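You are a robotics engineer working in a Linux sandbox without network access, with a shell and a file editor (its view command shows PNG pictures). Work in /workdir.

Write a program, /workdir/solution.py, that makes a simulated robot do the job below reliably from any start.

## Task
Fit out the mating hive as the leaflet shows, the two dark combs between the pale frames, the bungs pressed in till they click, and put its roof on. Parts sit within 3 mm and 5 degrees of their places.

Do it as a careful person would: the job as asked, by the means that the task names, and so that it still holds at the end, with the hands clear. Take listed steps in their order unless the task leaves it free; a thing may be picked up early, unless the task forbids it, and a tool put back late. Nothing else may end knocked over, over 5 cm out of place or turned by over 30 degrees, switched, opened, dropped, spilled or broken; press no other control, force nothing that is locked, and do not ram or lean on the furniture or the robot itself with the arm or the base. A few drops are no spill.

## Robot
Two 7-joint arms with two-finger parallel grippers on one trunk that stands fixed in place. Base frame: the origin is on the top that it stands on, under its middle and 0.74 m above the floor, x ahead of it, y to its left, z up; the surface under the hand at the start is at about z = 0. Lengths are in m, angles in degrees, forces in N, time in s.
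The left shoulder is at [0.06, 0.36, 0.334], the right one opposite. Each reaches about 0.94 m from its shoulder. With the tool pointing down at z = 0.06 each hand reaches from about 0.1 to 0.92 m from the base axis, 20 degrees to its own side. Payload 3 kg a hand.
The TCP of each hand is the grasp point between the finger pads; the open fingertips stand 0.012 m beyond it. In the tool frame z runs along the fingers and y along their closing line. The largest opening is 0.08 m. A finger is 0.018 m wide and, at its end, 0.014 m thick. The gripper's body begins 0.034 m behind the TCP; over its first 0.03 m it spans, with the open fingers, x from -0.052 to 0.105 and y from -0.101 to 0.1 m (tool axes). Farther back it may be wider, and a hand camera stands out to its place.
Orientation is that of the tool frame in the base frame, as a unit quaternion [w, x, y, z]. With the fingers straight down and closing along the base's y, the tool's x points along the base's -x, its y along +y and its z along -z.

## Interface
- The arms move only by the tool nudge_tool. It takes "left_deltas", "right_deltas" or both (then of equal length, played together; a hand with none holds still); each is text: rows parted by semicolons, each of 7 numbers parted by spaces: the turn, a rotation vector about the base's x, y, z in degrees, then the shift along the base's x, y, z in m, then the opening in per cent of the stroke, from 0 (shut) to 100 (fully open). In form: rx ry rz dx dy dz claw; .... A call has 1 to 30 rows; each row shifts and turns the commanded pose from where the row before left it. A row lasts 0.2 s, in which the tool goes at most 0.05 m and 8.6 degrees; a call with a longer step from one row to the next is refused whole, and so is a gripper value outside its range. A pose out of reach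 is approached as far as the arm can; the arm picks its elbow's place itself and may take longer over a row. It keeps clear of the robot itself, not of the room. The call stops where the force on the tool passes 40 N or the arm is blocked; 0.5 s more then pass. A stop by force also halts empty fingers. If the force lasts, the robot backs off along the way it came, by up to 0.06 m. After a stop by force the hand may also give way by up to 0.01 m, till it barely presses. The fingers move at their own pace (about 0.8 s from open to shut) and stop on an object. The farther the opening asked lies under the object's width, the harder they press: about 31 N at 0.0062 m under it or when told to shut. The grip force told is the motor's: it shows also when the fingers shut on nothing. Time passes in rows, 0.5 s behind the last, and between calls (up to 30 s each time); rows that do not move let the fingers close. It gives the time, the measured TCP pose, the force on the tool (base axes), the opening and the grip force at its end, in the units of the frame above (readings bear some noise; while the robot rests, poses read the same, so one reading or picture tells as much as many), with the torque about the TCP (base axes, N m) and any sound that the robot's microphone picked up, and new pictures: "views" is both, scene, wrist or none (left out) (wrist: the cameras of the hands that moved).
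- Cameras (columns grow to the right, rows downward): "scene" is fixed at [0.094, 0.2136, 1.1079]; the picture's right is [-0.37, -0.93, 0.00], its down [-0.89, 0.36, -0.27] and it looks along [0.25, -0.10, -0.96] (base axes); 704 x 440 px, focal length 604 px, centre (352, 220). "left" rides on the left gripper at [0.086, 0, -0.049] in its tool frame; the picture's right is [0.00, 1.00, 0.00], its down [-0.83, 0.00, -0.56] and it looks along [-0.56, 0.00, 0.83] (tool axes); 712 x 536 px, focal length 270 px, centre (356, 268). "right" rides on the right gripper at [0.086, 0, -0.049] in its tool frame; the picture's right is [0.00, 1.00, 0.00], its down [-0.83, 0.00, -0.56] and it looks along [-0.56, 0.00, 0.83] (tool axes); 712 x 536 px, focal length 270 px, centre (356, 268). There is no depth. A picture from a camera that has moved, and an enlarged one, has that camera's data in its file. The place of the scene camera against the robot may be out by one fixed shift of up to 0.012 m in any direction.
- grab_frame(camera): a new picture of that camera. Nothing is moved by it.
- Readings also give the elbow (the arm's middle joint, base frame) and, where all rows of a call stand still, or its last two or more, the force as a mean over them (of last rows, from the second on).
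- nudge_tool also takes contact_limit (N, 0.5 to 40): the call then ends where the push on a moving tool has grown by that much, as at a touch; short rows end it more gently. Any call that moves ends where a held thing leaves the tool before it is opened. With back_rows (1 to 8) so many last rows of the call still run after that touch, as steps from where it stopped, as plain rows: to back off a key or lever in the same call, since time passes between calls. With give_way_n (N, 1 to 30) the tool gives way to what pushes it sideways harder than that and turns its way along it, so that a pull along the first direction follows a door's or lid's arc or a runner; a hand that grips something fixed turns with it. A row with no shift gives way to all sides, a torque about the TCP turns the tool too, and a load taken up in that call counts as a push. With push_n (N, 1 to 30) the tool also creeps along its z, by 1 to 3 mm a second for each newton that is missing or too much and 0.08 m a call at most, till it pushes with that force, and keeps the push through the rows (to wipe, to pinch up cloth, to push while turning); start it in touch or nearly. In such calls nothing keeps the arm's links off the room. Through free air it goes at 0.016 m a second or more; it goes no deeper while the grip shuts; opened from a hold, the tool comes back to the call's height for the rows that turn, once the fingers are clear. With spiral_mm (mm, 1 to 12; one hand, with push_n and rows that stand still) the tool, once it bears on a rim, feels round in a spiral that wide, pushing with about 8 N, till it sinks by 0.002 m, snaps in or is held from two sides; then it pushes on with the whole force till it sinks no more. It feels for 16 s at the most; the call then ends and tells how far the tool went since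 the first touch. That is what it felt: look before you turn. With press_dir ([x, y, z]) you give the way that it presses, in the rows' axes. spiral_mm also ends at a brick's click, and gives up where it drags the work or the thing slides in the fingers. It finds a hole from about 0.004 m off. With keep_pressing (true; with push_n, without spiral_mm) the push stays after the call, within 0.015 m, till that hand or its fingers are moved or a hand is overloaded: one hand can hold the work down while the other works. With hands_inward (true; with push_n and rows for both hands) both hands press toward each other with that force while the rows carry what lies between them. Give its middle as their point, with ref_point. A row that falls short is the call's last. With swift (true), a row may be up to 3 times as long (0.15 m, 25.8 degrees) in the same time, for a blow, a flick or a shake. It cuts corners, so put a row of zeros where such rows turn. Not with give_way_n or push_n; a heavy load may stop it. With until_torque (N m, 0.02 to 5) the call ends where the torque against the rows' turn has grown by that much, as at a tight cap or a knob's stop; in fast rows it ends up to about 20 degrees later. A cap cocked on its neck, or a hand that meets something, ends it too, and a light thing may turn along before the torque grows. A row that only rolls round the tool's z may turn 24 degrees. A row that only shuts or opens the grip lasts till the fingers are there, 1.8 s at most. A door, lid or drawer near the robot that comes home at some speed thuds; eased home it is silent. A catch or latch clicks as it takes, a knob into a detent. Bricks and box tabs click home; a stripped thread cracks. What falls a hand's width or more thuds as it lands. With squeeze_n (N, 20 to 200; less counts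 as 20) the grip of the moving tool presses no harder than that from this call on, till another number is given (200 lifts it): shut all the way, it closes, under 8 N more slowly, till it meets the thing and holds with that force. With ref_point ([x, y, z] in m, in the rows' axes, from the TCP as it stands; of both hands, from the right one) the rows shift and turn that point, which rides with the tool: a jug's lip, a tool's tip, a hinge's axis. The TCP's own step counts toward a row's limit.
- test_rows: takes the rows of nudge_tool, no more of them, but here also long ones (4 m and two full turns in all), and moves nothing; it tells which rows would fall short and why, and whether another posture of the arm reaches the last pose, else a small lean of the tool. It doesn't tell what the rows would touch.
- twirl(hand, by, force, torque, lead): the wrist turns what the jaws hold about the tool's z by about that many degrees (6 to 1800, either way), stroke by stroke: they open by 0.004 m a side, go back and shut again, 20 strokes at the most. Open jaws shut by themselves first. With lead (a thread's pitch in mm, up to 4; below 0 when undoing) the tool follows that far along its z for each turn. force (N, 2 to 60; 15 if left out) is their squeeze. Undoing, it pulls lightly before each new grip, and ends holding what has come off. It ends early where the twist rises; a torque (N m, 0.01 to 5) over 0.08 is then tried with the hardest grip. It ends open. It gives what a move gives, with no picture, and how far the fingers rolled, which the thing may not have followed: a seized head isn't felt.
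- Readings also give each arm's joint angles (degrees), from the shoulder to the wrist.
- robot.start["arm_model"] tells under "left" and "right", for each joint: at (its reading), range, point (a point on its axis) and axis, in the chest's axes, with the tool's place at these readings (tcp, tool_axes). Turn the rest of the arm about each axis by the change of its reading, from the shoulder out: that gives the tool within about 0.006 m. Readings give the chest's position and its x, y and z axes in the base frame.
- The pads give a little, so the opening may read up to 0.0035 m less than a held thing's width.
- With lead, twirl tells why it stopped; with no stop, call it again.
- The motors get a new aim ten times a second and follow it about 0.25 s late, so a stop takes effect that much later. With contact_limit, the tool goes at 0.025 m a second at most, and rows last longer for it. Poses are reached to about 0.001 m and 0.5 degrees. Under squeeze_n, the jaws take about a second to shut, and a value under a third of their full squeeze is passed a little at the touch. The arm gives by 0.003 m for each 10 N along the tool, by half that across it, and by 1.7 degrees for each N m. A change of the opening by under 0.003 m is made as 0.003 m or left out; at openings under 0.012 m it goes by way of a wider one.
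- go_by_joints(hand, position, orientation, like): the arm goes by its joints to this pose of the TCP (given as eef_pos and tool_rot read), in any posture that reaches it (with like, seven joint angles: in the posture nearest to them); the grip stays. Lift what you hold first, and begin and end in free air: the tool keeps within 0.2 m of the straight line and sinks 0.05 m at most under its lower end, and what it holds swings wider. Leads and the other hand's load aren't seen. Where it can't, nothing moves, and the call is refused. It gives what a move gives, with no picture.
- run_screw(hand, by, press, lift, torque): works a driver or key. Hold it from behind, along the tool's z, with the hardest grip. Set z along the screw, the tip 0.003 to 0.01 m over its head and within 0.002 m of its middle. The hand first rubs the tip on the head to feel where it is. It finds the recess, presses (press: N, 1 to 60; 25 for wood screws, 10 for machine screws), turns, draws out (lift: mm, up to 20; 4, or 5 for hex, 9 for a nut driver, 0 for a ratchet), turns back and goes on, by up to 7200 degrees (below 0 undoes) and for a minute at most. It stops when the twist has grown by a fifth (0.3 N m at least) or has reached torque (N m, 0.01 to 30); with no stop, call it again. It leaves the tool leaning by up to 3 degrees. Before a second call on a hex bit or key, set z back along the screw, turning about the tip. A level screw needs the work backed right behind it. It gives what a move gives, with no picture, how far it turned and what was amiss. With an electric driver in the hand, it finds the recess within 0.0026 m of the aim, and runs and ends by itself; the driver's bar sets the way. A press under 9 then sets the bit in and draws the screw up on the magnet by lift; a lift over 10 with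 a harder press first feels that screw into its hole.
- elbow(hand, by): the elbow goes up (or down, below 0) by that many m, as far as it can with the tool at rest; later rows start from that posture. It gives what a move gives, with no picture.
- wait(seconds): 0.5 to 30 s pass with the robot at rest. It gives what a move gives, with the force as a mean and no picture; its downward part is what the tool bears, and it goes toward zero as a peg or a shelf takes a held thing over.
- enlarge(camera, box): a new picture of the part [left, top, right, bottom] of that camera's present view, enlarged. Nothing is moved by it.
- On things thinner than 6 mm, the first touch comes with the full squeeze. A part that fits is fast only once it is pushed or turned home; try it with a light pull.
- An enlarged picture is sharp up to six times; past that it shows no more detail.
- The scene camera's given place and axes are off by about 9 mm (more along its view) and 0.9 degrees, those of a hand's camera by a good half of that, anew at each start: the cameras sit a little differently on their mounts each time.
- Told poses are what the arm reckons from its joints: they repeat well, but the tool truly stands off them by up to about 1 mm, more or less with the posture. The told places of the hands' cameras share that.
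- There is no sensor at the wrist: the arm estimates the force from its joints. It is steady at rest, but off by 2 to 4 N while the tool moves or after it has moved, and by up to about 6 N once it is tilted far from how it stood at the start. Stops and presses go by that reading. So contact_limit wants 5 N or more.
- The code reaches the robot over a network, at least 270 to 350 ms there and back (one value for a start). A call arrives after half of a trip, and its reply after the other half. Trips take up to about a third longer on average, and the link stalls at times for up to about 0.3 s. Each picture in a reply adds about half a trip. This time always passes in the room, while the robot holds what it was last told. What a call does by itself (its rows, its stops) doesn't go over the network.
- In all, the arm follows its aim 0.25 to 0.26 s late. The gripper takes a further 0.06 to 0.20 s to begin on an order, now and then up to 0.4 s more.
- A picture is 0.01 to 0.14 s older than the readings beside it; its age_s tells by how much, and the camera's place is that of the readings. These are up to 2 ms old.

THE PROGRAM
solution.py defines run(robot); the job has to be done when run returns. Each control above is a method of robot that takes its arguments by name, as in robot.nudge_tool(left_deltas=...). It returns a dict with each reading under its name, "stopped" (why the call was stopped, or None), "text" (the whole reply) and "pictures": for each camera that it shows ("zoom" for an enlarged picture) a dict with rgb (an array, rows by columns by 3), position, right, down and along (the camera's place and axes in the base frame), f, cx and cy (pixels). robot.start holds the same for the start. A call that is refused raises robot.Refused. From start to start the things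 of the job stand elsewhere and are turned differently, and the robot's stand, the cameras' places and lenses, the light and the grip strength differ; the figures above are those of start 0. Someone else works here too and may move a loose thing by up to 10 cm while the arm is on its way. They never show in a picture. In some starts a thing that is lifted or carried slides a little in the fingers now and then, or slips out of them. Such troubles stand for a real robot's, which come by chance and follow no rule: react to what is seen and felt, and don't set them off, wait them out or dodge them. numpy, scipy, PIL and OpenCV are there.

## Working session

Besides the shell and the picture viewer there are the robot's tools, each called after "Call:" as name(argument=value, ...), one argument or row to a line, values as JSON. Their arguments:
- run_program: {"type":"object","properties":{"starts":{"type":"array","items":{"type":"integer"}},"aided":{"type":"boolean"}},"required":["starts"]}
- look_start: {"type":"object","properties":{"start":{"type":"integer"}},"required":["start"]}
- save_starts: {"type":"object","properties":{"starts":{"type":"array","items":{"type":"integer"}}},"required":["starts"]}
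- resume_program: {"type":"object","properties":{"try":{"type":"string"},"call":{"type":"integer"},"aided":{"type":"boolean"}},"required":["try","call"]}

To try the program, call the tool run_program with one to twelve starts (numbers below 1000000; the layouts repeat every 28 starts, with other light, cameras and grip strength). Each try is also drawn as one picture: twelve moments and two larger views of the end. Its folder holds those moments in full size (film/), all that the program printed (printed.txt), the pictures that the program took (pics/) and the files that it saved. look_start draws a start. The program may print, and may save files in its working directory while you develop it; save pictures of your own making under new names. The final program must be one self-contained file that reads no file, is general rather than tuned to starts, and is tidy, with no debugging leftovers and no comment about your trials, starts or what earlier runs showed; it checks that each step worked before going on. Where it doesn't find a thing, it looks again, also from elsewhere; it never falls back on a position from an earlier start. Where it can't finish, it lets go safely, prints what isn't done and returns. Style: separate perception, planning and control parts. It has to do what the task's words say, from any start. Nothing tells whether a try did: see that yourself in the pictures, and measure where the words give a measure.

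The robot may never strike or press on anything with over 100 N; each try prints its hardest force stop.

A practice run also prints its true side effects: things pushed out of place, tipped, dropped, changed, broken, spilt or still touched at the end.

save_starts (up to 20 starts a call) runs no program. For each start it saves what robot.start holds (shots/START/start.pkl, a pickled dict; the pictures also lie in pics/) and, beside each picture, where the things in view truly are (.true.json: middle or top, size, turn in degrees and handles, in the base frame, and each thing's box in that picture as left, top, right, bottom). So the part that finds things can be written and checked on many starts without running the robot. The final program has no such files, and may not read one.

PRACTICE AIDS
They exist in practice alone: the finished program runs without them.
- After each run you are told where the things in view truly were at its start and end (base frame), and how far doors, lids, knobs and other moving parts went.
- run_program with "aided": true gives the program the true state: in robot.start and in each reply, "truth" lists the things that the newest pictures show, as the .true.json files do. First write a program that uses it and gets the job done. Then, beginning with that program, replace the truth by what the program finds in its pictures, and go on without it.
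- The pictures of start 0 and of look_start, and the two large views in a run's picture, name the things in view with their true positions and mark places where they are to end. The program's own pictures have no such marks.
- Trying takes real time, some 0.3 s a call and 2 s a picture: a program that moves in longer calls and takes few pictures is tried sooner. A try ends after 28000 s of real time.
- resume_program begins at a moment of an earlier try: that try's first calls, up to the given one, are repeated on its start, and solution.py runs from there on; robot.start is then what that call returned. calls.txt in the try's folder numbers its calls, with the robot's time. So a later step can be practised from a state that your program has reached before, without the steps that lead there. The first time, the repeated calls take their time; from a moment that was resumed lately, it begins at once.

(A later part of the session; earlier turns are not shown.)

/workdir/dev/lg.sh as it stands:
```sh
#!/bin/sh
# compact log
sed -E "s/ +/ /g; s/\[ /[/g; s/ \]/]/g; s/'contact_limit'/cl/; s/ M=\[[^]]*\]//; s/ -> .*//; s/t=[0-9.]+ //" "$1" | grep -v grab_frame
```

Call:
run_program(
  starts=[1008,1011,1014,1017,1020,1023,1026,1029,1032],
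  aided=true,
)

```text
start 1008: the program ran to its end; ended at 2458 s after 894 calls; force stops 0; side effects: mh frame was dropped, not set down; mh crown was dropped, not set down; mh frame was dropped, not set down; picture: runs/031_start1008/film.png
truly, at the start (base frame, m): foundation frame middle [0.495, 0.434, 0.058], turned -87.0 degrees; comb frame middle [0.5, 0.354, 0.058], turned -87.0 degrees; comb frame middle [0.502, 0.314, 0.058], turned -87.0 degrees; foundation frame middle [0.497, 0.394, 0.058], turned -87.0 degrees; queen excluder middle [0.504, 0.274, 0.064], turned -87.0 degrees; entrance gate middle [0.601, 0.079, 0.004], turned 1.0 degrees; syrup feeder middle [0.507, 0.04, 0.053], turned 175.0 degrees; crown board middle [0.188, -0.143, 0.013], turned 7.0 degrees; hive roof middle [0.524, -0.201, 0.032], turned -91.0 degrees; cork bung middle [0.352, 0.324, 0.012], turned 99.0 degrees; cork bung middle [0.364, 0.47, 0.012], turned -153.0 degrees; mating hive middle [0.308, 0.1, 0.069], turned -90.0 degrees; leaflet middle [0.734, 0.1, 0.133], turned -90.0 degrees; frame rack middle [0.501, 0.334, 0.014], turned -87.0 degrees
truly, at the end (base frame, m): foundation frame middle [0.708, 0.345, 0.065], turned -105.0 degrees; queen excluder middle [0.341, -0.25, 0.003], turned 139.0 degrees; entrance gate middle [0.601, 0.079, 0.004], turned 1.0 degrees; syrup feeder middle [0.461, 0.051, 0.032], turned -1.0 degrees; hive roof middle [0.325, 0.099, 0.153], turned -90.0 degrees; cork bung middle [0.407, 0.343, 0.012], turned 106.0 degrees
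 seat
gate: there is no way to take the gate to its seat
gate: there is no way to take the gate to its seat
FAILED the gate could not be fitted at None
excluder: the excluder slipped out of the left hand
excluder: the excluder slipped out of the left hand
excluder: there is no way to take the excluder to its seat
excluder: there is no way to take the excluder to its seat
excluder: there is no way to take the excluder to its seat
FAILED the excluder could not be fitted at None
feeder: there is no way to take the feeder to its seat
feeder: the left hand missed the feeder
feeder: the feeder is not where it was
feeder: there is no way to take the feeder to its seat
feeder: there is no way to take the feeder to its seat
FAILED the feeder could not be fitted at None
first comb: the first comb slipped out of the left hand
second comb: the second comb slipped out of the left hand
first pale frame: the first pale frame slipped out of the left hand
first pale frame: the first pale frame is not where it was
first pale frame: the first pale frame is not where it was
first pale frame: the first pale frame isn't found
first pale frame: the first pale frame isn't found
first pale frame: the first pale frame isn't found
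FAILED the first pale frame could not be fitted at None
second pale frame: the second pale frame slipped out of the left hand
crown board: the crown board slipped out of the left hand
first bung: the first bung is not where it was
first bung: the first bung is not where it was
first bung: the first bung slipped out of the left hand
first bung: the first bung doesn't sit right
first bung: there is no way to take the first bung to its seat
second bung: the second bung slipped out of the right hand
second bung: the second bung slipped out of the left hand
second bung: the second bung is not where it was
second bung: the second bung is not where it was
second bung: there is no way to take the second bung to its seat
second bung: the second bung is not where it was
second bung: the second bung doesn't click
second bung: the second bung doesn't click
second bung: the second bung doesn't click
second bung: the second bung doesn't click
second bung: the second bung doesn't click
second bung: the second bung doesn't click
second bung: the second bung doesn't click
second bung: the second bung doesn't click
FAILED the second bung could not be fitted at None
roof: the roof slipped out of the right hand
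Not done: gate, excluder, feeder, first pale frame, second bung.

start 1011: the program ran to its end; ended at 2179 s after 767 calls; force stops 1, the hardest at 40 N; side effects: mh gate was dropped, not set down; mh excluder was dropped, not set down; mh crown was dropped, not set down; mh frame was dropped, not set down; picture: runs/031_start1011/film.png
truly, at the start (base frame, m): foundation frame middle [0.479, 0.184, 0.058], turned -86.0 degrees; comb frame middle [0.485, 0.105, 0.058], turned -86.0 degrees; comb frame middle [0.488, 0.065, 0.058], turned -86.0 degrees; foundation frame middle [0.482, 0.145, 0.058], turned -86.0 degrees; queen excluder middle [0.49, 0.025, 0.064], turned -86.0 degrees; entrance gate middle [0.304, 0.25, 0.004], turned 59.0 degrees; syrup feeder middle [0.512, -0.264, 0.053], turned -49.0 degrees; crown board middle [0.195, -0.53, 0.013], turned 5.0 degrees; hive roof middle [0.512, -0.5, 0.032], turned -90.0 degrees; cork bung middle [0.322, 0.099, 0.012], turned 82.0 degrees; leaflet middle [0.738, -0.238, 0.133], turned -90.0 degrees; frame rack middle [0.486, 0.085, 0.014], turned -86.0 degrees; mating hive middle [0.308, -0.2, 0.069], turned -90.0 degrees
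truly, at the end (base frame, m): foundation frame middle [0.295, 0.074, 0.022], turned 3.0 degrees; comb frame middle [0.326, -0.145, 0.074], turned -90.0 degrees; foundation frame middle [0.322, -0.059, 0.05], turned 90.0 degrees; queen excluder middle [0.545, -0.137, 0.003], turned 86.0 degrees; entrance gate middle [0.275, -0.703, 0.004], turned -61.0 degrees; crown board middle [0.325, -0.202, 0.138], turned 90.0 degrees; hive roof middle [0.325, -0.203, 0.153], turned -90.0 degrees; cork bung middle [0.336, 0.035, 0.012], turned -147.0 degrees
gate: the gate slipped out of the right hand
gate: the left hand missed the gate
gate: there is no way to take the gate to its seat
gate: there is no way to put the gate back
gate: there is no way to put the gate back
FAILED the gate could not be fitted at None
right hand: there is no way to put the gate back
excluder: the excluder slipped out of the left hand
excluder: there is no way to take the excluder to its seat
excluder: there is no way to take the excluder to its seat
excluder: there is no way to take the excluder to its seat
FAILED the excluder could not be fitted at None
feeder: the feeder is not where it was
feeder: the feeder slipped out of the left hand
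first comb: the first comb slipped out of the left hand
second comb: the second comb slipped out of the left hand
first pale frame: the first pale frame slipped out of the left hand
first pale frame: there is no way to take the first pale frame to its seat
first pale frame: there is no way to take the first pale frame to its seat
first pale frame: there is no way to take the first pale frame to its seat
FAILED the first pale frame could not be fitted at None
second pale frame: the second pale frame slipped out of the left hand
second pale frame: there is no way to take the second pale frame to its seat
second pale frame: there is no way to take the second pale frame to its seat
second pale frame: there is no way to take the second pale frame to its seat
FAILED the second pale frame could not be fitted at None
crown board: the crown board slipped out of the right hand
first bung: the first bung isn't found
first bung: the first bung isn't found
first bung: the first bung is not where it was
first bung: the first bung is not where it was
first bung: there is no way to take the first bung to its seat
FAILED the first bung could not be fitted at None
second bung: there is no way to take the second bung to its seat
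second bung: the second bung isn't found
second bung: the second bung isn't found
FAILED the second bung could not be fitted at None
roof: the roof slipped out of the right hand
Not done: gate, excluder, first pale frame, second pale frame, first bung, second bung.

start 1014: the program ran to its end; ended at 2438 s after 896 calls; force stops 2, the hardest at 42 N; side effects: mh excluder was dropped, not set down; mh frame was dropped, not set down; mh frame was dropped, not set down; mh feeder was dropped, not set down; picture: runs/031_start1014/film.png
truly, at the start (base frame, m): foundation frame middle [0.494, 0.15, 0.058], turned -90.0 degrees; comb frame middle [0.494, 0.07, 0.058], turned -90.0 degrees; comb frame middle [0.494, 0.03, 0.058], turned -90.0 degrees; foundation frame middle [0.494, 0.11, 0.058], turned -90.0 degrees; queen excluder middle [0.495, -0.01, 0.064], turned -90.0 degrees; entrance gate middle [0.595, -0.252, 0.004], turned 4.0 degrees; syrup feeder middle [0.259, 0.037, 0.053], turned 0.0 degrees; crown board middle [0.229, -0.552, 0.013], turned -33.0 degrees; hive roof middle [0.501, -0.517, 0.032], turned -85.0 degrees; cork bung middle [0.359, 0.098, 0.012], turned 160.0 degrees; cork bung middle [0.256, 0.173, 0.012], turned -58.0 degrees; leaflet middle [0.734, -0.2, 0.133], turned -90.0 degrees; frame rack middle [0.494, 0.05, 0.014], turned -90.0 degrees; mating hive middle [0.308, -0.2, 0.069], turned -90.0 degrees
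truly, at the end (base frame, m): comb frame middle [0.493, 0.029, 0.037], turned -90.0 degrees; comb frame middle [0.326, -0.18, 0.074], turned -90.0 degrees; foundation frame middle [0.19, 0.159, 0.009], turned 128.0 degrees; entrance gate middle [0.23, -0.2, 0.062], turned -90.0 degrees; crown board middle [0.325, -0.2, 0.138], turned 90.0 degrees; hive roof middle [0.326, -0.2, 0.153], turned -90.0 degrees; cork bung middle [0.318, 0.211, 0.017], turned 84.0 degrees
ere it was
excluder: the leaflet is not where it was
excluder: the leaflet is not where it was
excluder: the leaflet is not where it was
excluder: the leaflet is not where it was
excluder: the leaflet is not where it was
excluder: go_by_joints was refused: it found no way there; nothing moved
excluder: go_by_joints was refused: it found no way there; nothing moved
excluder: go_by_joints was refused: it found no way there; nothing moved
feeder: the feeder is not where it was
feeder: the feeder is not where it was
feeder: the feeder slipped out of the left hand
first comb: the first comb slipped out of the left hand
second comb: the second comb slipped out of the left hand
second comb: the second comb isn't found
second comb: the second comb isn't found
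second comb: the second comb isn't found
FAILED the second comb could not be fitted at None
first pale frame: the first pale frame slipped out of the left hand
first pale frame: the first pale frame isn't found
first pale frame: the first pale frame isn't found
first pale frame: the first pale frame isn't found
FAILED the first pale frame could not be fitted at None
second pale frame: the second pale frame slipped out of the left hand
crown board: the crown board slipped out of the right hand
first bung: the first bung slipped out of the left hand
second bung: the right hand met something on the way to the second bung
second bung: the right hand was stopped: stopped in row 7 (right hand): the force on the tool passed its limit at 42 N (the readings are from after the stop); the commanded pose is now the measured one
second bung: the second bung is not where it was
second bung: the right hand met something on the way to the second bung
second bung: the right hand met something on the way to the second bung
second bung: the right hand was stopped: stopped in row 7 (right hand): the force on the tool passed its limit at 40 N (the readings are from after the stop); the commanded pose is now the measured one
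second bung: the right hand met something on the way to the second bung
second bung: the second bung is not where it was
second bung: the second bung is not where it was
second bung: there is no way to take the second bung to its seat
second bung: there is no way to take the second bung to its seat
second bung: there is no way to take the second bung to its seat
FAILED the second bung could not be fitted at None
roof: the roof slipped out of the right hand
Not done: second comb, first pale frame, second bung.

start 1017: the program ran to its end; ended at 1649 s after 698 calls; force stops 0; side effects: mh feeder was dropped, not set down; mh frame was dropped, not set down; mh frame was dropped, not set down; mh gate was dropped, not set down; mh roof was dropped, not set down; picture: runs/031_start1017/film.png
truly, at the start (base frame, m): foundation frame middle [0.461, 0.16, 0.058], turned -81.0 degrees; comb frame middle [0.474, 0.081, 0.058], turned -81.0 degrees; comb frame middle [0.48, 0.041, 0.058], turned -81.0 degrees; foundation frame middle [0.467, 0.12, 0.058], turned -81.0 degrees; queen excluder middle [0.486, 0.002, 0.064], turned -81.0 degrees; entrance gate middle [0.552, -0.29, 0.004], turned 1.0 degrees; syrup feeder middle [0.437, -0.241, 0.053], turned -156.0 degrees; crown board middle [0.194, -0.519, 0.013], turned 12.0 degrees; hive roof middle [0.469, -0.553, 0.032], turned -95.0 degrees; cork bung middle [0.335, -0.024, 0.012], turned -97.0 degrees; cork bung middle [0.254, 0.058, 0.012], turned -32.0 degrees; leaflet middle [0.684, -0.25, 0.133], turned -90.0 degrees; mating hive middle [0.258, -0.25, 0.069], turned -90.0 degrees; frame rack middle [0.477, 0.061, 0.014], turned -81.0 degrees
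truly, at the end (base frame, m): comb frame middle [0.275, -0.195, 0.074], turned -90.0 degrees; entrance gate middle [0.566, -0.261, 0.015], turned -46.0 degrees; syrup feeder middle [0.517, -0.146, 0.032], turned -2.0 degrees; crown board middle [0.276, -0.252, 0.138], turned 90.0 degrees; hive roof middle [0.276, -0.251, 0.153], turned -90.0 degrees; cork bung middle [0.276, -0.327, 0.138], turned -34.0 degrees; cork bung middle [0.241, -0.08, 0.012], turned -11.0 degrees
gate: the feeder is not where it was
gate: the feeder is not where it was
gate: the right hand didn't land on the gate
gate: the right hand didn't land on the gate
gate: the right hand didn't land on the gate
gate: the feeder slipped out of the right hand
gate: the gate slipped out of the left hand
gate: there is no way to take the gate to its seat
gate: there is no way to take the gate to its seat
gate: there is no way to take the gate to its seat
FAILED the gate could not be fitted at None
excluder: the excluder slipped out of the left hand
feeder: there is no way to take the feeder to its seat
feeder: there is no way to take the feeder to its seat
feeder: there is no way to take the feeder to its seat
FAILED the feeder could not be fitted at None
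first comb: the first comb slipped out of the left hand
second comb: the second comb slipped out of the left hand
first pale frame: the first pale frame slipped out of the left hand
second pale frame: the second pale frame slipped out of the left hand
crown board: the crown board slipped out of the right hand
first bung: the first bung slipped out of the left hand
second bung: the second bung slipped out of the left hand
second bung: there is no way to take the second bung to its seat
second bung: the second bung is not where it was
second bung: there is no way to take the second bung to its seat
second bung: there is no way to take the second bung to its seat
FAILED the second bung could not be fitted at None
roof: the roof slipped out of the right hand
Not done: gate, feeder, second bung.

start 1020: the program ran to its end; ended at 1221 s after 557 calls; force stops 0; side effects: mh roof was dropped, not set down; mh frame was dropped, not set down; mh crown was dropped, not set down; mh frame was dropped, not set down; mh feeder was dropped, not set down; picture: runs/031_start1020/film.png
truly, at the start (base frame, m): foundation frame middle [0.48, 0.159, 0.058], turned -93.0 degrees; comb frame middle [0.475, 0.079, 0.058], turned -93.0 degrees; comb frame middle [0.473, 0.039, 0.058], turned -93.0 degrees; foundation frame middle [0.478, 0.119, 0.058], turned -93.0 degrees; queen excluder middle [0.471, -0.001, 0.064], turned -93.0 degrees; entrance gate middle [0.533, -0.235, 0.004], turned -163.0 degrees; syrup feeder middle [0.215, -0.038, 0.053], turned -71.0 degrees; crown board middle [0.228, -0.552, 0.013], turned -70.0 degrees; hive roof middle [0.489, -0.539, 0.032], turned -83.0 degrees; cork bung middle [0.355, 0.066, 0.012], turned -94.0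 degrees; cork bung middle [0.33, -0.015, 0.012], turned -71.0 degrees; mating hive middle [0.308, -0.25, 0.069], turned -90.0 degrees; leaflet middle [0.723, -0.292, 0.133], turned -88.0 degrees; frame rack middle [0.474, 0.059, 0.014], turned -93.0 degrees
truly, at the end (base frame, m): comb frame middle [0.327, -0.107, 0.05], turned 90.0 degrees; comb frame middle [0.326, -0.23, 0.074], turned -90.0 degrees; foundation frame middle [0.416, 0.045, 0.037], turned -19.0 degrees; entrance gate middle [0.231, -0.25, 0.062], turned -90.0 degrees; crown board middle [0.326, -0.25, 0.138], turned 90.0 degrees; hive roof middle [0.326, -0.25, 0.153], turned -90.0 degrees; cork bung middle [0.353, 0.066, 0.012], turned -102.0 degrees
gate: the gate slipped out of the right hand
excluder: the excluder slipped out of the left hand
feeder: the feeder slipped out of the left hand
first comb: the first comb slipped out of the left hand
second comb: the second comb slipped out of the left hand
second comb: there is no way to take the second comb to its seat
second comb: there is no way to take the second comb to its seat
second comb: there is no way to take the second comb to its seat
FAILED the second comb could not be fitted at None
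first pale frame: the first pale frame slipped out of the left hand
first pale frame: there is no way to take the first pale frame to its seat
first pale frame: there is no way to take the first pale frame to its seat
first pale frame: there is no way to take the first pale frame to its seat
FAILED the first pale frame could not be fitted at None
second pale frame: the second pale frame slipped out of the left hand
crown board: the crown board slipped out of the right hand
first bung: the first bung slipped out of the left hand
second bung: the second bung is not where it was
second bung: there is no way to take the second bung to its seat
second bung: there is no way to take the second bung to its seat
second bung: there is no way to take the second bung to its seat
FAILED the second bung could not be fitted at None
roof: the roof slipped out of the right hand
Not done: second comb, first pale frame, second bung.

start 1023: the program ran to its end; ended at 2540 s after 958 calls; force stops 0; side effects: mh feeder was dropped, not set down; mh gate was dropped, not set down; mh frame was dropped, not set down; mh excluder was dropped, not set down; mh crown was dropped, not set down; picture: runs/031_start1023/film.png
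truly, at the start (base frame, m): foundation frame middle [0.467, 0.177, 0.058], turned -95.0 degrees; comb frame middle [0.461, 0.098, 0.058], turned -95.0 degrees; comb frame middle [0.457, 0.058, 0.058], turned -95.0 degrees; foundation frame middle [0.464, 0.137, 0.058], turned -95.0 degrees; queen excluder middle [0.454, 0.018, 0.064], turned -95.0 degrees; entrance gate middle [0.461, -0.201, 0.004], turned -86.0 degrees; syrup feeder middle [0.195, -0.002, 0.053], turned -167.0 degrees; crown board middle [0.18, -0.562, 0.013], turned 140.0 degrees; hive roof middle [0.468, -0.573, 0.032], turned -85.0 degrees; cork bung middle [0.291, 0.058, 0.012], turned 143.0 degrees; cork bung middle [0.299, 0.168, 0.012], turned -118.0 degrees; leaflet middle [0.684, -0.25, 0.133], turned -90.0 degrees; frame rack middle [0.459, 0.078, 0.014], turned -95.0 degrees; mating hive middle [0.258, -0.25, 0.069], turned -90.0 degrees
truly, at the end (base frame, m): 
gate: the gate slipped out of the left hand
gate: the right hand missed the gate
gate: the gate is not where it was
gate: the left hand can't make out the gate
gate: there is no way to take the gate to its seat
gate: the left hand can't make out the gate
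gate: the gate is not where it was
gate: the left hand can't make out the gate
gate: there is no way to take the gate to its seat
gate: the feeder is not where it was
gate: the right hand missed the gate
gate: the right hand met something on the way to the gate
gate: the right hand met something on the way to the gate
gate: the right hand missed the gate
FAILED the gate could not be fitted at [ 567.5 -369.7   31.8] [-100.19  -60.8  -166.8 ]
excluder: the excluder slipped out of the left hand
excluder: go_by_joints was refused: it found no way there; nothing moved
excluder: go_by_joints was refused: it found no way there; nothing moved
excluder: the excluder slipped out of the left hand
feeder: the feeder is not where it was
feeder: the feeder slipped out of the left hand
first comb: the first comb slipped out of the left hand
second comb: the second comb slipped out of the left hand
first pale frame: the first pale frame slipped out of the left hand
first pale frame: the first pale frame slipped out of the left hand
first pale frame: the first pale frame isn't found
first pale frame: the first pale frame isn't found
first pale frame: the first pale frame isn't found
FAILED the first pale frame could not be fitted at None
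second pale frame: the second pale frame slipped out of the left hand
second pale frame: the second pale frame slipped out of the left hand
second pale frame: the second pale frame slipped out of the left hand
crown board: the crown board slipped out of the right hand
first bung: the first bung slipped out of the left hand
second bung: the second bung slipped out of the right hand
roof: the roof slipped out of the right hand
Not done: gate, first pale frame.

start 1026: the program ran to its end; ended at 1531 s after 697 calls; force stops 2, the hardest at 40 N; side effects: mh gate was dropped, not set down; mh roof was dropped, not set down; mh excluder was dropped, not set down; mh crown was dropped, not set down; mh frame was dropped, not set down; mh frame was dropped, not set down; picture: runs/031_start1026/film.png
truly, at the start (base frame, m): foundation frame middle [0.514, 0.485, 0.058], turned -93.0 degrees; comb frame middle [0.509, 0.405, 0.058], turned -93.0 degrees; comb frame middle [0.507, 0.365, 0.058], turned -93.0 degrees; foundation frame middle [0.512, 0.445, 0.058], turned -93.0 degrees; queen excluder middle [0.505, 0.325, 0.064], turned -93.0 degrees; entrance gate middle [0.282, 0.295, 0.004], turned -100.0 degrees; syrup feeder middle [0.491, 0.155, 0.053], turned 94.0 degrees; crown board middle [0.242, -0.163, 0.013], turned 168.0 degrees; hive roof middle [0.519, -0.179, 0.032], turned -91.0 degrees; cork bung middle [0.362, 0.412, 0.012], turned 62.0 degrees; cork bung middle [0.26, 0.51, 0.012], turned -51.0 degrees; leaflet middle [0.731, 0.079, 0.133], turned -90.0 degrees; frame rack middle [0.508, 0.385, 0.014], turned -93.0 degrees; mating hive middle [0.308, 0.1, 0.069], turned -90.0 degrees
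truly, at the end (base frame, m): queen excluder middle [0.511, 0.224, 0.018], turned 89.0 degrees; crown board middle [0.328, 0.098, 0.138], turned 90.0 degrees; hive roof middle [0.583, 0.035, 0.032], turned -88.0 degrees; cork bung middle [0.328, 0.023, 0.138], turned 45.0 degrees; cork bung middle [0.327, 0.173, 0.138], turned -93.0 degrees
gate: the gate slipped out of the right hand
excluder: the excluder slipped out of the left hand
excluder: there is no way to take the excluder to its seat
excluder: there is no way to take the excluder to its seat
excluder: there is no way to take the excluder to its seat
FAILED the excluder could not be fitted at None
feeder: the feeder slipped out of the right hand
first comb: the first comb slipped out of the left hand
first comb: sliding the first comb didn't work
second comb: the second comb slipped out of the left hand
first pale frame: the first pale frame slipped out of the left hand
second pale frame: the second pale frame slipped out of the left hand
crown board: the crown board slipped out of the left hand
first bung: the first bung slipped out of the left hand
second bung: the second bung slipped out of the left hand
roof: the roof slipped out of the right hand
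roof: the right hand missed the roof
roof: go_by_joints was refused: it found no way there; nothing moved
roof: go_by_joints was refused: it found no way there; nothing moved
roof: go_by_joints was refused: it found no way there; nothing moved
roof: go_by_joints was refused: it found no way there; nothing moved
roof: go_by_joints was refused: it found no way there; nothing moved
roof: go_by_joints was refused: it found no way there; nothing moved
roof: go_by_joints was refused: it found no way there; nothing moved
roof: go_by_joints was refused: it found no way there; nothing moved
roof: go_by_joints was refused: it found no way there; nothing moved
roof: go_by_joints was refused: it found no way there; nothing moved
roof: go_by_joints was refused: it found no way there; nothing moved
roof: go_by_joints was refused: it found no way there; nothing moved
FAILED the roof could not be fitted at [599.9  37.1  67.2] [-179.51  -15.22 -177.6 ]
Not done: excluder, roof.

start 1029: the program ran to its end; ended at 1914 s after 837 calls; force stops 0; side effects: mh frame was dropped, not set down; mh frame was dropped, not set down; mh excluder was dropped, not set down; mh feeder was dropped, not set down; mh gate was dropped, not set down; picture: runs/031_start1029/film.png
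truly, at the start (base frame, m): foundation frame middle [0.503, 0.377, 0.058], turned -85.0 degrees; comb frame middle [0.511, 0.297, 0.058], turned -85.0 degrees; comb frame middle [0.514, 0.257, 0.058], turned -85.0 degrees; foundation frame middle [0.507, 0.337, 0.058], turned -85.0 degrees; queen excluder middle [0.518, 0.217, 0.064], turned -85.0 degrees; entrance gate middle [0.471, -0.074, 0.004], turned -175.0 degrees; syrup feeder middle [0.225, 0.215, 0.053], turned -30.0 degrees; crown board middle [0.288, -0.315, 0.013], turned 100.0 degrees; hive roof middle [0.51, -0.327, 0.032], turned -86.0 degrees; cork bung middle [0.234, 0.336, 0.012], turned 45.0 degrees; cork bung middle [0.376, 0.338, 0.012], turned -103.0 degrees; leaflet middle [0.727, 0.024, 0.133], turned -90.0 degrees; mating hive middle [0.308, 0.0, 0.069], turned -90.0 degrees; frame rack middle [0.513, 0.277, 0.014], turned -85.0 degrees
truly, at the end (base frame, m): queen excluder middle [0.539, 0.084, 0.003], turned 88.0 degrees; entrance gate middle [0.193, -0.366, 0.012], turned -174.0 degrees; syrup feeder middle [0.325, -0.08, 0.065], turned -90.0 degrees; crown board middle [0.326, -0.001, 0.138], turned -90.0 degrees; hive roof middle [0.325, 0.0, 0.153], turned 90.0 degrees; cork bung middle [0.326, 0.074, 0.138], turned 83.0 degrees; cork bung middle [0.443, 0.184, 0.012], turned -93.0 degrees
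gate: the gate slipped out of the left hand
gate: there is no way to take the gate to its seat
gate: there is no way to take the gate to its seat
gate: there is no way to take the gate to its seat
FAILED the gate could not be fitted at None
excluder: the excluder slipped out of the left hand
excluder: there is no way to take the excluder to its seat
excluder: there is no way to take the excluder to its seat
excluder: there is no way to take the excluder to its seat
FAILED the excluder could not be fitted at None
feeder: the feeder slipped out of the right hand
first comb: the first comb slipped out of the left hand
second comb: the second comb slipped out of the left hand
first pale frame: the first pale frame slipped out of the left hand
second pale frame: the second pale frame slipped out of the left hand
crown board: the crown board slipped out of the left hand
crown board: the crown board is not where it was
first bung: the first bung slipped out of the left hand
first bung: there is no way to take the first bung to its seat
first bung: there is no way to take the first bung to its seat
first bung: the first bung is not where it was
first bung: there is no way to take the first bung to its seat
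FAILED the first bung could not be fitted at None
second bung: the second bung slipped out of the right hand
second bung: there is no way to take the second bung to its seat
second bung: the second bung is not where it was
second bung: the second bung slipped out of the right hand
second bung: the second bung is not where it was
second bung: there is no way to take the second bung to its seat
second bung: the second bung is not where it was
second bung: the second bung is not where it was
second bung: the second bung slipped out of the right hand
second bung: the second bung is not where it was
second bung: the second bung is not where it was
second bung: the second bung is not where it was
second bung: the second bung is not where it was
roof: the roof slipped out of the right hand
Not done: gate, excluder, first bung.

start 1032: the program ran to its end; ended at 3864 s after 1407 calls; force stops 3, the hardest at 42 N; side effects: mh crown was dropped, not set down; mh roof was dropped, not set down; mh feeder was dropped, not set down; mh frame was dropped, not set down; mh gate was dropped, not set down; mh excluder was dropped, not set down; picture: runs/031_start1032/film.png
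truly, at the start (base frame, m): foundation frame middle [0.495, 0.303, 0.058], turned -90.0 degrees; comb frame middle [0.495, 0.223, 0.058], turned -90.0 degrees; comb frame middle [0.495, 0.183, 0.058], turned -90.0 degrees; foundation frame middle [0.495, 0.263, 0.058], turned -90.0 degrees; queen excluder middle [0.496, 0.143, 0.064], turned -90.0 degrees; entrance gate middle [0.163, 0.114, 0.004], turned 40.0 degrees; syrup feeder middle [0.514, -0.078, 0.053], turned -136.0 degrees; crown board middle [0.312, -0.426, 0.013], turned -92.0 degrees; hive roof middle [0.52, -0.327, 0.032], turned 92.0 degrees; cork bung middle [0.314, 0.225, 0.012], turned -73.0 degrees; cork bung middle [0.28, 0.286, 0.012], turned 163.0 degrees; frame rack middle [0.495, 0.203, 0.014], turned -90.0 degrees; leaflet middle [0.734, -0.1, 0.133], turned -90.0 degrees
truly, at the end (base frame, m): comb frame middle [0.495, 0.141, 0.036], turned -90.0 degrees; queen excluder middle [0.127, -0.055, 0.003], turned 0.0 degrees; entrance gate middle [0.234, -0.11, 0.062], turned -92.0 degrees; syrup feeder middle [0.326, -0.192, 0.065], turned 88.0 degrees; crown board middle [0.33, -0.114, 0.138], turned 88.0 degrees; hive roof middle [0.33, -0.112, 0.153], turned -92.0 degrees; cork bung middle [0.306, 0.251, 0.012], turned -99.0 degrees; cork bung middle [0.521, -0.059, 0.012], turned -50.0 degrees; frame rack middle [0.495, 0.203, 0.014], turned -90.0 degrees
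e frame: the second pale frame isn't found
FAILED the second pale frame could not be fitted at None
crown board: the right hand met something on the way to the crown board
crown board: the right hand met something on the way to the crown board
crown board: the crown board slipped out of the right hand
crown board: the right hand met something on the way to the crown board
crown board: the right hand met something on the way to the crown board
crown board: sliding the crown board didn't work
crown board: the right hand met something on the way to the crown board
crown board: the right hand met something on the way to the crown board
crown board: the right hand met something on the way to the crown board
crown board: the right hand met something on the way to the crown board
crown board: the right hand met something on the way to the crown board
crown board: the right hand met something on the way to the crown board
first bung: the first bung slipped out of the right hand
first bung: the first bung slipped out of the right hand
first bung: the first bung is not where it was
first bung: the first bung doesn't click
first bung: the crown board isn't seen where it was
first bung: the crown board isn't seen where it was
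first bung: the crown board isn't seen where it was
first bung: the crown board isn't seen where it was
first bung: the crown board isn't seen where it was
first bung: the crown board isn't seen where it was
first bung: the hive is not where it was
first bung: the crown board isn't seen where it was
first bung: the crown board isn't seen where it was
FAILED the first bung could not be fitted at None
second bung: the second bung is not where it was
second bung: the second bung slipped out of the right hand
second bung: the crown board isn't seen where it was
second bung: the crown board isn't seen where it was
second bung: the crown board isn't seen where it was
second bung: the crown board isn't seen where it was
second bung: the second bung slipped out of the right hand
second bung: the second bung is not where it was
second bung: the crown board isn't seen where it was
second bung: the second bung doesn't click
second bung: the crown board isn't seen where it was
second bung: the crown board isn't seen where it was
second bung: the crown board isn't seen where it was
second bung: the crown board isn't seen where it was
FAILED the second bung could not be fitted at None
Not done: excluder, first comb, second pale frame, first bung, second bung.
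```

```bash
cd /workdir
cat > dev/ev.sh <<'EOF'
#!/bin/sh
# usage: ev.sh RUNDIR PART -> events of a step
cd /workdir; awk -v p="==== $2" '/^====/{on=index($0,p)==1} /^#/{n=$1} on&&/^(PRINT|PLAN|LIES|INJECT|  free|  changes|====)|REFUSED|40 N|its limit/{print n" "$0}' runs/$1/log.txt | cut -c1-${3:-170}
EOF
for s in 1011 1017 1023 1029; do echo "--- $s"; sh dev/ev.sh 031_start$s gate 150; done; du -sh runs
```

```text
--- 1011
#22 ==== gate (after call 22)
#22 PLAN fit gate right cost 4.0 tilt 0  (0, 0, 50) w60 MEET 2.6s
#35 INJECT drop gate
#38 PRINT gate: the gate slipped out of the right hand
#47   free GATE sup=0.97 col=0.67 n=541 [513.8  34.4 122.5] [-157.64  -82.25   97.33] mid [489.05  77.39 116.25] 4.8s
#47 LIES gate #47 mid [489.  77. 116.] up [ 0.99 -0.05 -0.12]
#47 PLAN fit gate right cost 5.1 tilt 0  (0, 0, 35) w60 MEET 1.4s
#69 PRINT gate: the left hand missed the gate
#71 PRINT gate: there is no way to take the gate to its seat
#71 PRINT gate: there is no way to put the gate back
#71 PRINT gate: there is no way to put the gate back
#71 PRINT FAILED the gate could not be fitted at None
#71 PRINT right hand: there is no way to put the gate back
--- 1017
#22 ==== gate (after call 22)
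#22 PLAN relay feeder left cost 1.2 tilt 0  (0, 0, 100) w12  24.3s
#28 PRINT gate: the feeder is not where it was
#30 PLAN relay feeder left cost 3.2 tilt 15  (0, 0, 100) w12  79.9s
#33 PRINT gate: the feeder is not where it was
#33 PLAN slide gate right cost 12.5 d=[ 21.46  48.64 -84.7 ] r=[0. 0. 0.] 3.5s
#42 PRINT gate: the right hand didn't land on the gate
#44 PLAN slide gate right cost 13.9 d=[ 21.46  48.14 -84.98] r=[0. 0. 0.] 3.1s
#51 PRINT gate: the right hand didn't land on the gate
#53 PLAN slide gate right cost 15.4 d=[ 21.41  48.17 -84.98] r=[0. 0. 0.] 3.2s
#60 PRINT gate: the right hand didn't land on the gate
#62 PLAN relay feeder right cost 4.3 tilt -15  (0, 0, 100) w12  83.7s
#74 INJECT drop feeder
#77 PRINT gate: the feeder slipped out of the right hand
#86   free FEEDER sup=0.83 col=0.59 n=899 [ 470.4 -148.2   31.6] [-89.98   0.04 -91.12] mid [ 522.92 -149.18   31.63] 5.3s
#86 PLAN slide gate right cost 4.7 d=[-13.16  54.12  50.23] r=[0. 0. 0.] 3.8s
#100 PLAN fit gate right cost 5.5 tilt 0  (0, 0, 50) w60 MEET 2.1s
#125 INJECT drop gate
#128 PRINT gate: the gate slipped out of the left hand
#137   free GATE sup=0.94 col=0.48 n=544 [ 525.8 -289.9   21.9] [ 89.24 -48.4  134.07] mid [ 562.05 -255.45   22.31] 4.8s
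#137 LIES gate #137 mid [ 562. -255.   22.] up [0.75 0.66 0.01]
#137 PRINT gate: there is no way to take the gate to its seat
#145   free GATE sup=0.87 col=0.46 n=573 [ 525.8 -289.9   22.3] [ 90.7  -48.4  132.86] mid [ 562.14 -255.58   21.88] 4.8s
#145 LIES gate #145 mid [ 562. -256.   23.] up [ 0.75  0.66 -0.01]
#145 PRINT gate: there is no way to take the gate to its seat
#153   free GATE sup=0.89 col=0.45 n=578 [ 525.8 -289.7   22.3] [ 89.85 -48.14 133.33] mid [ 562.24 -255.46   22.34] 4.9s
#153 LIES gate #153 mid [ 562. -255.   22.] up [0.74 0.67 0.  ]
#153 PRINT gate: there is no way to take the gate to its seat
#153 PRINT FAILED the gate could not be fitted at None
--- 1023
#22 ==== gate (after call 22)
#22 PLAN fit gate right cost 5.0 tilt 0  (0, 0, 50) w60 MEET 2.6s
#48 INJECT drop gate
#51 PRINT gate: the gate slipped out of the left hand
#60   free GATE sup=0.81 col=0.39 n=431 [210.5 -65.4 105.2] [179.79  -0.1  -76.13] mid [210.3  -65.57  55.16] 5.0s
#60 LIES gate #60 mid [210. -66.  55.] up [ 0.  0. -1.]
#60 PLAN fit gate right cost 7.5 tilt 0  (0, 0, 20) w60 MEET 1.8s
#68 PRINT gate: the right hand missed the gate
#71 LIES gate #71 mid [210. -66.  55.] up [ 0.    0.01 -1.  ]
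#71 PLAN fit gate right cost 9.2 tilt 0  (0, 0, 20) w60 MEET 1.9s
#76 PRINT gate: the gate is not where it was
#88   free GATE sup=0.90 col=0.37 n=409 [164.4 131.3 109.6] [168.57 -84.71 -65.44] mid [175.72  82.75 105.08] 6.0s
#88   free FEEDER sup=0.99 col=0.34 n=969 [177.   71.2   0.3] [ -0.1   -0.02 102.63] mid [176.96  71.15  52.83] 6.3s
#88   changes ['feeder']
#88 LIES gate #88 mid [176.  83. 105.] up [ 1.    0.02 -0.09]
#88 PLAN fit gate right cost 4.7 tilt 0  (0, 0, 50) w60 MEET 3.1s
#107 PRINT gate: the left hand can't make out the gate
#108 PRINT gate: there is no way to take the gate to its seat
#125   free GATE sup=0.83 col=0.54 n=551 [ 483.4 -228.6  102.7] [-20.96 -89.17 -68.22] mid [ 482.69 -178.58  103.36] 4.7s
#125   free FEEDER none 3.6s
#125   changes ['feeder']
#127   free FEEDER sup=1.00 col=0.38 n=1274 [ 481.  -161.7    0.2] [  0.15   0.25 -89.34] mid [ 480.85 -161.92   52.73] 6.7s
#127 LIES gate #127 mid [ 483. -179.  103.] up [ 1.   -0.01  0.01]
#127 PLAN fit gate right cost 4.2 tilt 0  (0, 0, 50) w60 MEET 2.6s
#143 PRINT gate: the left hand can't make out the gate
#164   free GATE sup=0.87 col=0.52 n=589 [149.3  35.9 107. ] [-94.73 -83.88 -84.85] mid [199.33  36.26 106.56] 4.7s
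#164   free FEEDER none 3.7s
#164   changes ['feeder']
#166   free FEEDER none 4.6s
#168   free FEEDER none 6.2s
#171   free FEEDER none 6.9s
#174   free FEEDER none 8.5s
#177   free FEEDER none 10.4s
#180   free FEEDER none 12.4s
#182   free FEEDER none 7.6s
#182 LIES gate #182 mid [199.  36. 107.] up [ 0.99 -0.11 -0.01]
#182 PLAN fit gate right cost 4.8 tilt 0  (0, 0, 50) w60 MEET 1.4s
#187 PRINT gate: the gate is not where it was
#197   free FEEDER none 2.8s
#205   free GATE sup=0.88 col=0.53 n=554 [152.6  35.8 107.4] [-101.52  -83.96  -78.05] mid [202.62  36.18 106.31] 3.0s
#207   free FEEDER sup=0.97 col=0.27 n=1203 [186.3  37.7   0.2] [0.17 0.01 0.4 ] mid [186.26  37.57  52.67] 4.3s
#207 LIES gate #207 mid [203.  36. 106.] up [ 0.99 -0.1  -0.02]
#207 PLAN fit gate right cost 5.6 tilt 0  (0, 0, 50) w60 MEET 1.3s
#223 PRINT gate: the left hand can't make out the gate
#224 PRINT gate: there is no way to take the gate to its seat
#233 LIES gate #233 mid [ 477. -218.  123.] up [ 0.97  0.   -0.23]
#233 PLAN fit gate right cost 4.2 tilt 0  (0, 0, 50) w60 MEET 1.4s
#236   changes ['feeder']
#236 PRINT gate: the feeder is not where it was
#244   free FEEDER sup=0.83 col=0.46 n=336 [ 477.4 -136.3   69.4] [112.94 -88.21 -21.33] mid [ 478.87 -188.75   68.77] 2.4s
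#252   free GATE sup=0.90 col=0.37 n=490 [ 567.4 -369.4   28.2] [-103.55  -60.31 -163.  ] mid [ 571.84 -418.9    22.36] 2.9s
#252 LIES gate #252 mid [ 572. -419.   29.] up [ 0.87 -0.48 -0.12]
#252 PLAN fit gate right cost 9.8 tilt 0  (0, 0, 20) w60 MEET 1.7s
#262 PRINT gate: the right hand missed the gate
#265 LIES gate #265 mid [ 571. -415.   30.] up [ 0.87 -0.48 -0.13]
#265 PLAN fit gate right cost 9.4 tilt 0  (0, 0, 50) w60 MEET 2.1s
#272 PRINT gate: the right hand met something on the way to the gate
#274 LIES gate #274 mid [ 572. -420.   28.] up [ 0.87 -0.48 -0.11]
#274 PLAN fit gate right cost 10.7 tilt 0  (0, 0, 20) w60 MEET 1.8s
#281 PRINT gate: the right hand met something on the way to the gate
#284 LIES gate #284 mid [ 571. -420.   28.] up [ 0.87 -0.48 -0.09]
#284 PLAN fit gate right cost 11.2 tilt 0  (0, 0, 35) w60 MEET 2.2s
#294 PRINT gate: the right hand missed the gate
#294 PRINT FAILED the gate could not be fitted at [ 567.5 -369.7   31.8] [-100.19  -60.8  -166.8 ]
--- 1029
#22 ==== gate (after call 22)
#22 PLAN slide gate left cost 1.6 d=[-7.83 67.97 30.72] r=[0. 0. 0.] 6.6s
#37 PLAN fit gate right cost 2.3 tilt -5  (0, 0, 50) w60 MEET 3.2s
#64 INJECT drop gate
#67 PRINT gate: the gate slipped out of the left hand
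#76   free GATE sup=0.98 col=0.63 n=728 [ 196.  -316.5    9.3] [97.92 81.67 12.57] mid [ 200.15 -366.31    8.32] 5.0s
#76 LIES gate #76 mid [ 200. -366.    8.] up [-0.99  0.14 -0.02]
#76 PRINT gate: there is no way to take the gate to its seat
#82   free GATE sup=0.99 col=0.61 n=561 [ 195.8 -316.4    8.3] [96.85 82.3  11.31] mid [ 199.73 -366.25    7.51] 4.6s
#82 LIES gate #82 mid [ 200. -366.    8.] up [-0.99  0.13 -0.02]
#82 PRINT gate: there is no way to take the gate to its seat
#88   free GATE sup=0.98 col=0.61 n=561 [ 196.2 -316.4    8.9] [96.06 81.9  10.56] mid [ 200.13 -366.24    8.19] 3.8s
#88 LIES gate #88 mid [ 200. -366.    8.] up [-0.99  0.14 -0.01]
#88 PRINT gate: there is no way to take the gate to its seat
#88 PRINT FAILED the gate could not be fitted at None
4.7G	runs
```

```bash
cd /workdir; cat dev/pm.py dev/ov.py dev/data.py; sh dev/lg.sh runs/031_start1011/log.txt | cut -c1-190 | awk '/^#47 /,/^#72 /' | head -60
```

```text
# pm.py RUN cols width n... -> /tmp/m.jpg
from data import *
ims=[]
for n in sys.argv[4:]:
    im=load(f'/workdir/runs/{sys.argv[1]}/v{int(n):03d}.pkl').d['P']['rgb'][...,::-1].copy()
    cv2.putText(im,n,(3,18),0,0.6,(0,255,255),2); ims.append(im)
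grid(ims,int(sys.argv[2]),'/tmp/m.jpg',int(sys.argv[3]))
# usage: ov.py RUN n1 n2 ... -> /tmp/m.jpg with the last fit(s) of each view drawn
from data import *
import sol
def fits_of(f):
    out=[]
    if os.path.exists(f):
        with open(f,'rb') as h:
            while True:
                try: out.append(pickle.load(h))
                except EOFError: break
    return out
if __name__=='__main__':
    run=sys.argv[1]; ims=[]
    for n in sys.argv[2:]:
        f=f'/workdir/runs/{run}/v{int(n):03d}'; v=load(f+'.pkl'); last={x[0]:x for x in fits_of(f+'.fits')}
        im=overlay(v,[(getattr(sol,k),x[2]) for k,x in last.items()],sc=1.0); cv2.putText(im,n,(5,20),0,.7,(0,255,255),2); ims.append(im)
    grid(ims,2 if len(ims)<5 else 3,'/tmp/m.jpg',w=1400 if len(ims)>1 else None)
from plan import *
def load(f,cam=None):
    d=pickle.load(open(f,'rb')); cam=cam or Camera()
    if d['P']['rgb'].ndim<3: d['P']['rgb']=cv2.imdecode(d['P']['rgb'],1)
    if not cam.offset.any(): cam.offset=d['offset'].copy()
    v=View(d['P'],cam,Boxes(*d['screens'])); v.d=d; v.f=f; return v
def start_of(f): return int(f.split('_start')[1].split('/')[0].split('_')[0])
def scene_of(v):
    s=start_of(v.f); full=full_scene(s%28); 
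    if 'truth' in v.d['reply']:
        loose=true_scene(v.d['reply']['truth'])
        for a,b in zip(full.things,loose.things):
            if b.pose is not None: a.pose=b.pose
    if s%28==16 and full.parts[0].pose[2,3]<0.03: full.parts[0].pose=shift(.469,-.018,.012)@turn('z',-13+90)@turn('y',90)@shift(.01,0,-.05)
    return full
```

```bash
cd /workdir; cat dev/lg.sh; awk '/^#47 /,/^#72 /' runs/031_start1011/log.txt | cut -c1-200 | head -60; ls runs/031_start1011 | grep -E 'v0(4|5|6)' | tr '\n' ' '
```

```text
#!/bin/sh
# compact log
sed -E "s/ +/ /g; s/\[ /[/g; s/ \]/]/g; s/'contact_limit'/cl/; s/ M=\[[^]]*\]//; s/ -> .*//; s/t=[0-9.]+ //" "$1" | grep -v grab_frame
#47 t=122.5 grab_frame left
  best GATE sup=0.65 col=0.62 n=309 [677.7 -59.3   2.2] [  -0.08  -75.87 -172.24] 1.8s
  free GATE sup=0.97 col=0.67 n=541 [513.8  34.4 122.5] [-157.64  -82.25   97.33] mid [489.05  77.39 116.25] 4.8s
LIES gate #47 mid [489.  77. 116.] up [ 0.99 -0.05 -0.12]
PLAN fit gate right cost 5.1 tilt 0  (0, 0, 35) w60 MEET 1.4s
STEP take
#48 t=137.7 nudge r n=1  p=[ 380.  -654.6  414.3] F=[-0.2  0.6 -0.4] M=[ 0.12 -0.08 -0.13] w=80.0  
#49 t=140.5 go_by l n=1  p=[380.4 360.  413.5] F=[ 1.3  0.1 -0.2] M=[ 0.03  0.14 -0.13] w=40.2  
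#50 t=143.6 go_by r n=1  p=[498.5  66.7 270.3] F=[-0.7  1.6 -0.2] M=[-0.06 -0.22  0.  ] w=80.0  
#51 t=143.6 grab_frame right
    fit GATE s=3 sup=1.00 n=106 d=[-0.84 -0.39 -0.62] r=[0.06 0.02 0.01] -> [513.7  33.5 121.8] [-157.48  -82.27   97.23]
#52 t=147.1 nudge r n=4  p=[498.7  64.4 164.9] F=[-1.1  1.5  0.4] M=[ 0.   -0.27  0.02] w=80.0  
#53 t=147.1 grab_frame right
    fit GATE s=3 sup=1.00 n=106 d=[-0.66  0.12 -0.5 ] r=[0.09 0.75 0.26] -> [514.1  33.1 121.2] [-153.21  -82.84   93.01]
#54 t=150.9 nudge r n=12 {'contact_limit': 6.0} p=[496.7  63.6 121.1] F=[0.  2.  0.2] M=[-0.07 -0.18  0.08] w=80.0  
#55 t=152.8 nudge r n=1  p=[496.7  63.6 121.2] F=[-1.3  0.6 -0.2] M=[ 0.05 -0.29 -0.04] w=59.3  
#56 t=154.4 nudge r n=4  p=[497.6  64.4 150.5] F=[ 0.1  1.4 -1.9] M=[ 0.12 -0.2  -0.05] w=59.3  
#57 t=155.4 nudge r n=1  p=[498.7  64.8 166.3] F=[-0.9  1.3 -1.8] M=[ 0.07 -0.32 -0.16] w=59.3  
#58 t=157.0 nudge r n=4  p=[498.1  64.5 270.3] F=[ 0.2  1.9 -1.4] M=[ 0.07 -0.22 -0.1 ] w=59.3  
STEP hand_over
#59 t=158.0 nudge l n=1  p=[380.4 360.  413.8] F=[0.5 0.5 0.6] M=[-0.05  0.   -0.1 ] w=40.2  
#60 t=160.7 go_by r n=1  p=[360.1 -13.6 312.2] F=[-1.6  2.7 -1.3] M=[ 0.18 -0.02 -0.23] w=59.3  
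#61 t=160.7 grab_frame right
    fit GATE s=2 sup=0.99 n=71 d=[ 0.25 -0.26  0.33] r=[ 0.13 -0.42  0.12] -> [359.8 -37.2 286.7] [ -0.23 -49.2  -89.65]
#62 t=164.3 go_by l n=1  p=[360.8 101.8 391.6] F=[ 2.8 -0.8  0.1] M=[ 0.16  0.22 -0.29] w=40.2  
#63 t=165.3 nudge l n=1  p=[359.6  87.1 376.5] F=[ 0.2 -0.8  0. ] M=[0.17 0.07 0.01] w=40.2  
#64 t=165.3 grab_frame left
    fit GATE s=2 sup=0.68 n=152 d=[0.24 0.27 0.22] r=[-0.15  0.46 -0.15] -> [360.3 -37.3 286.9] [ -0.15 -48.67 -89.76]
    fit GATE s=4 sup=0.69 n=152 d=[0.2  0.26 0.14] r=[-0.18  0.55 -0.31] -> [360.3 -37.3 286.8] [ -0.   -48.58 -90.  ]
#65 t=166.9 nudge l n=1  p=[360.   64.6 357.8] F=[ 0.8  1.9 -0.1] M=[ 0.03  0.08 -0.05] w=40.2  
#66 t=166.9 grab_frame left
    fit GATE s=2 sup=0.68 n=139 d=[-0.6  -0.21  0.62] r=[-0.12  0.1  -0.16] -> [360.1 -36.4 286.9] [ -0.09 -48.57 -90.  ]
    fit GATE s=4 sup=0.64 n=139 d=[-0.71 -0.22  0.73] r=[-0.15  0.12 -0.37] -> [360.  -36.3 286.8] [  0.12 -48.56 -90.31]
#67 t=170.1 nudge l n=9 {'contact_limit': 6.0} p=[360.5  42.6 338. ] F=[ 0.9  0.6 -0.5] M=[ 0.03  0.11 -0.08] w=40.2  
#68 t=171.5 nudge l n=1  p=[360.4  42.6 337.6] F=[ 0.5  0.7 -0.8] M=[ 0.    0.14 -0.02] w=0.0  
#69 t=172.9 nudge l n=1  p=[360.4  42.6 337.6] F=[ 0.6  0.7 -0.7] M=[ 0.01  0.15 -0.03] w=40.2  
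PRINT gate: the left hand missed the gate
#70 t=174.5 nudge l n=4  p=[360.8  65.6 357.7] F=[ 1.3 -1.4 -1.4] M=[ 0.06  0.16 -0.14] w=40.2  
#71 t=175.7 nudge l n=2  p=[360.1 102.2 390.1] F=[ 0.5 -1.4 -2. ] M=[ 0.01  0.04 -0.24] w=40.2  
PRINT gate: there is no way to take the gate to its seat
STEP put_back
PRINT gate: there is no way to put the gate back
STEP put_back
PRINT gate: there is no way to put the gate back
PRINT FAILED the gate could not be fitted at None
STEP stand_clear
STEP put_back
PRINT right hand: there is no way to put the gate back
#72 t=186.2 go_by r n=1  p=[ 379.7 -654.   414.4] F=[ 1.4  0.8 -1.3] M=[ 0.03  0.22 -0.07] w=59.3  
v041.pkl v043.pkl v045.pkl v047.pkl v051.fits v051.pkl v053.fits v053.pkl v061.fits v061.pkl v064.fits v064.pkl v066.fits v066.pkl 
```

```bash
cd /workdir; dev/py ov.py 031_start1011 51 53 64 66
```

```text
(no output)
```

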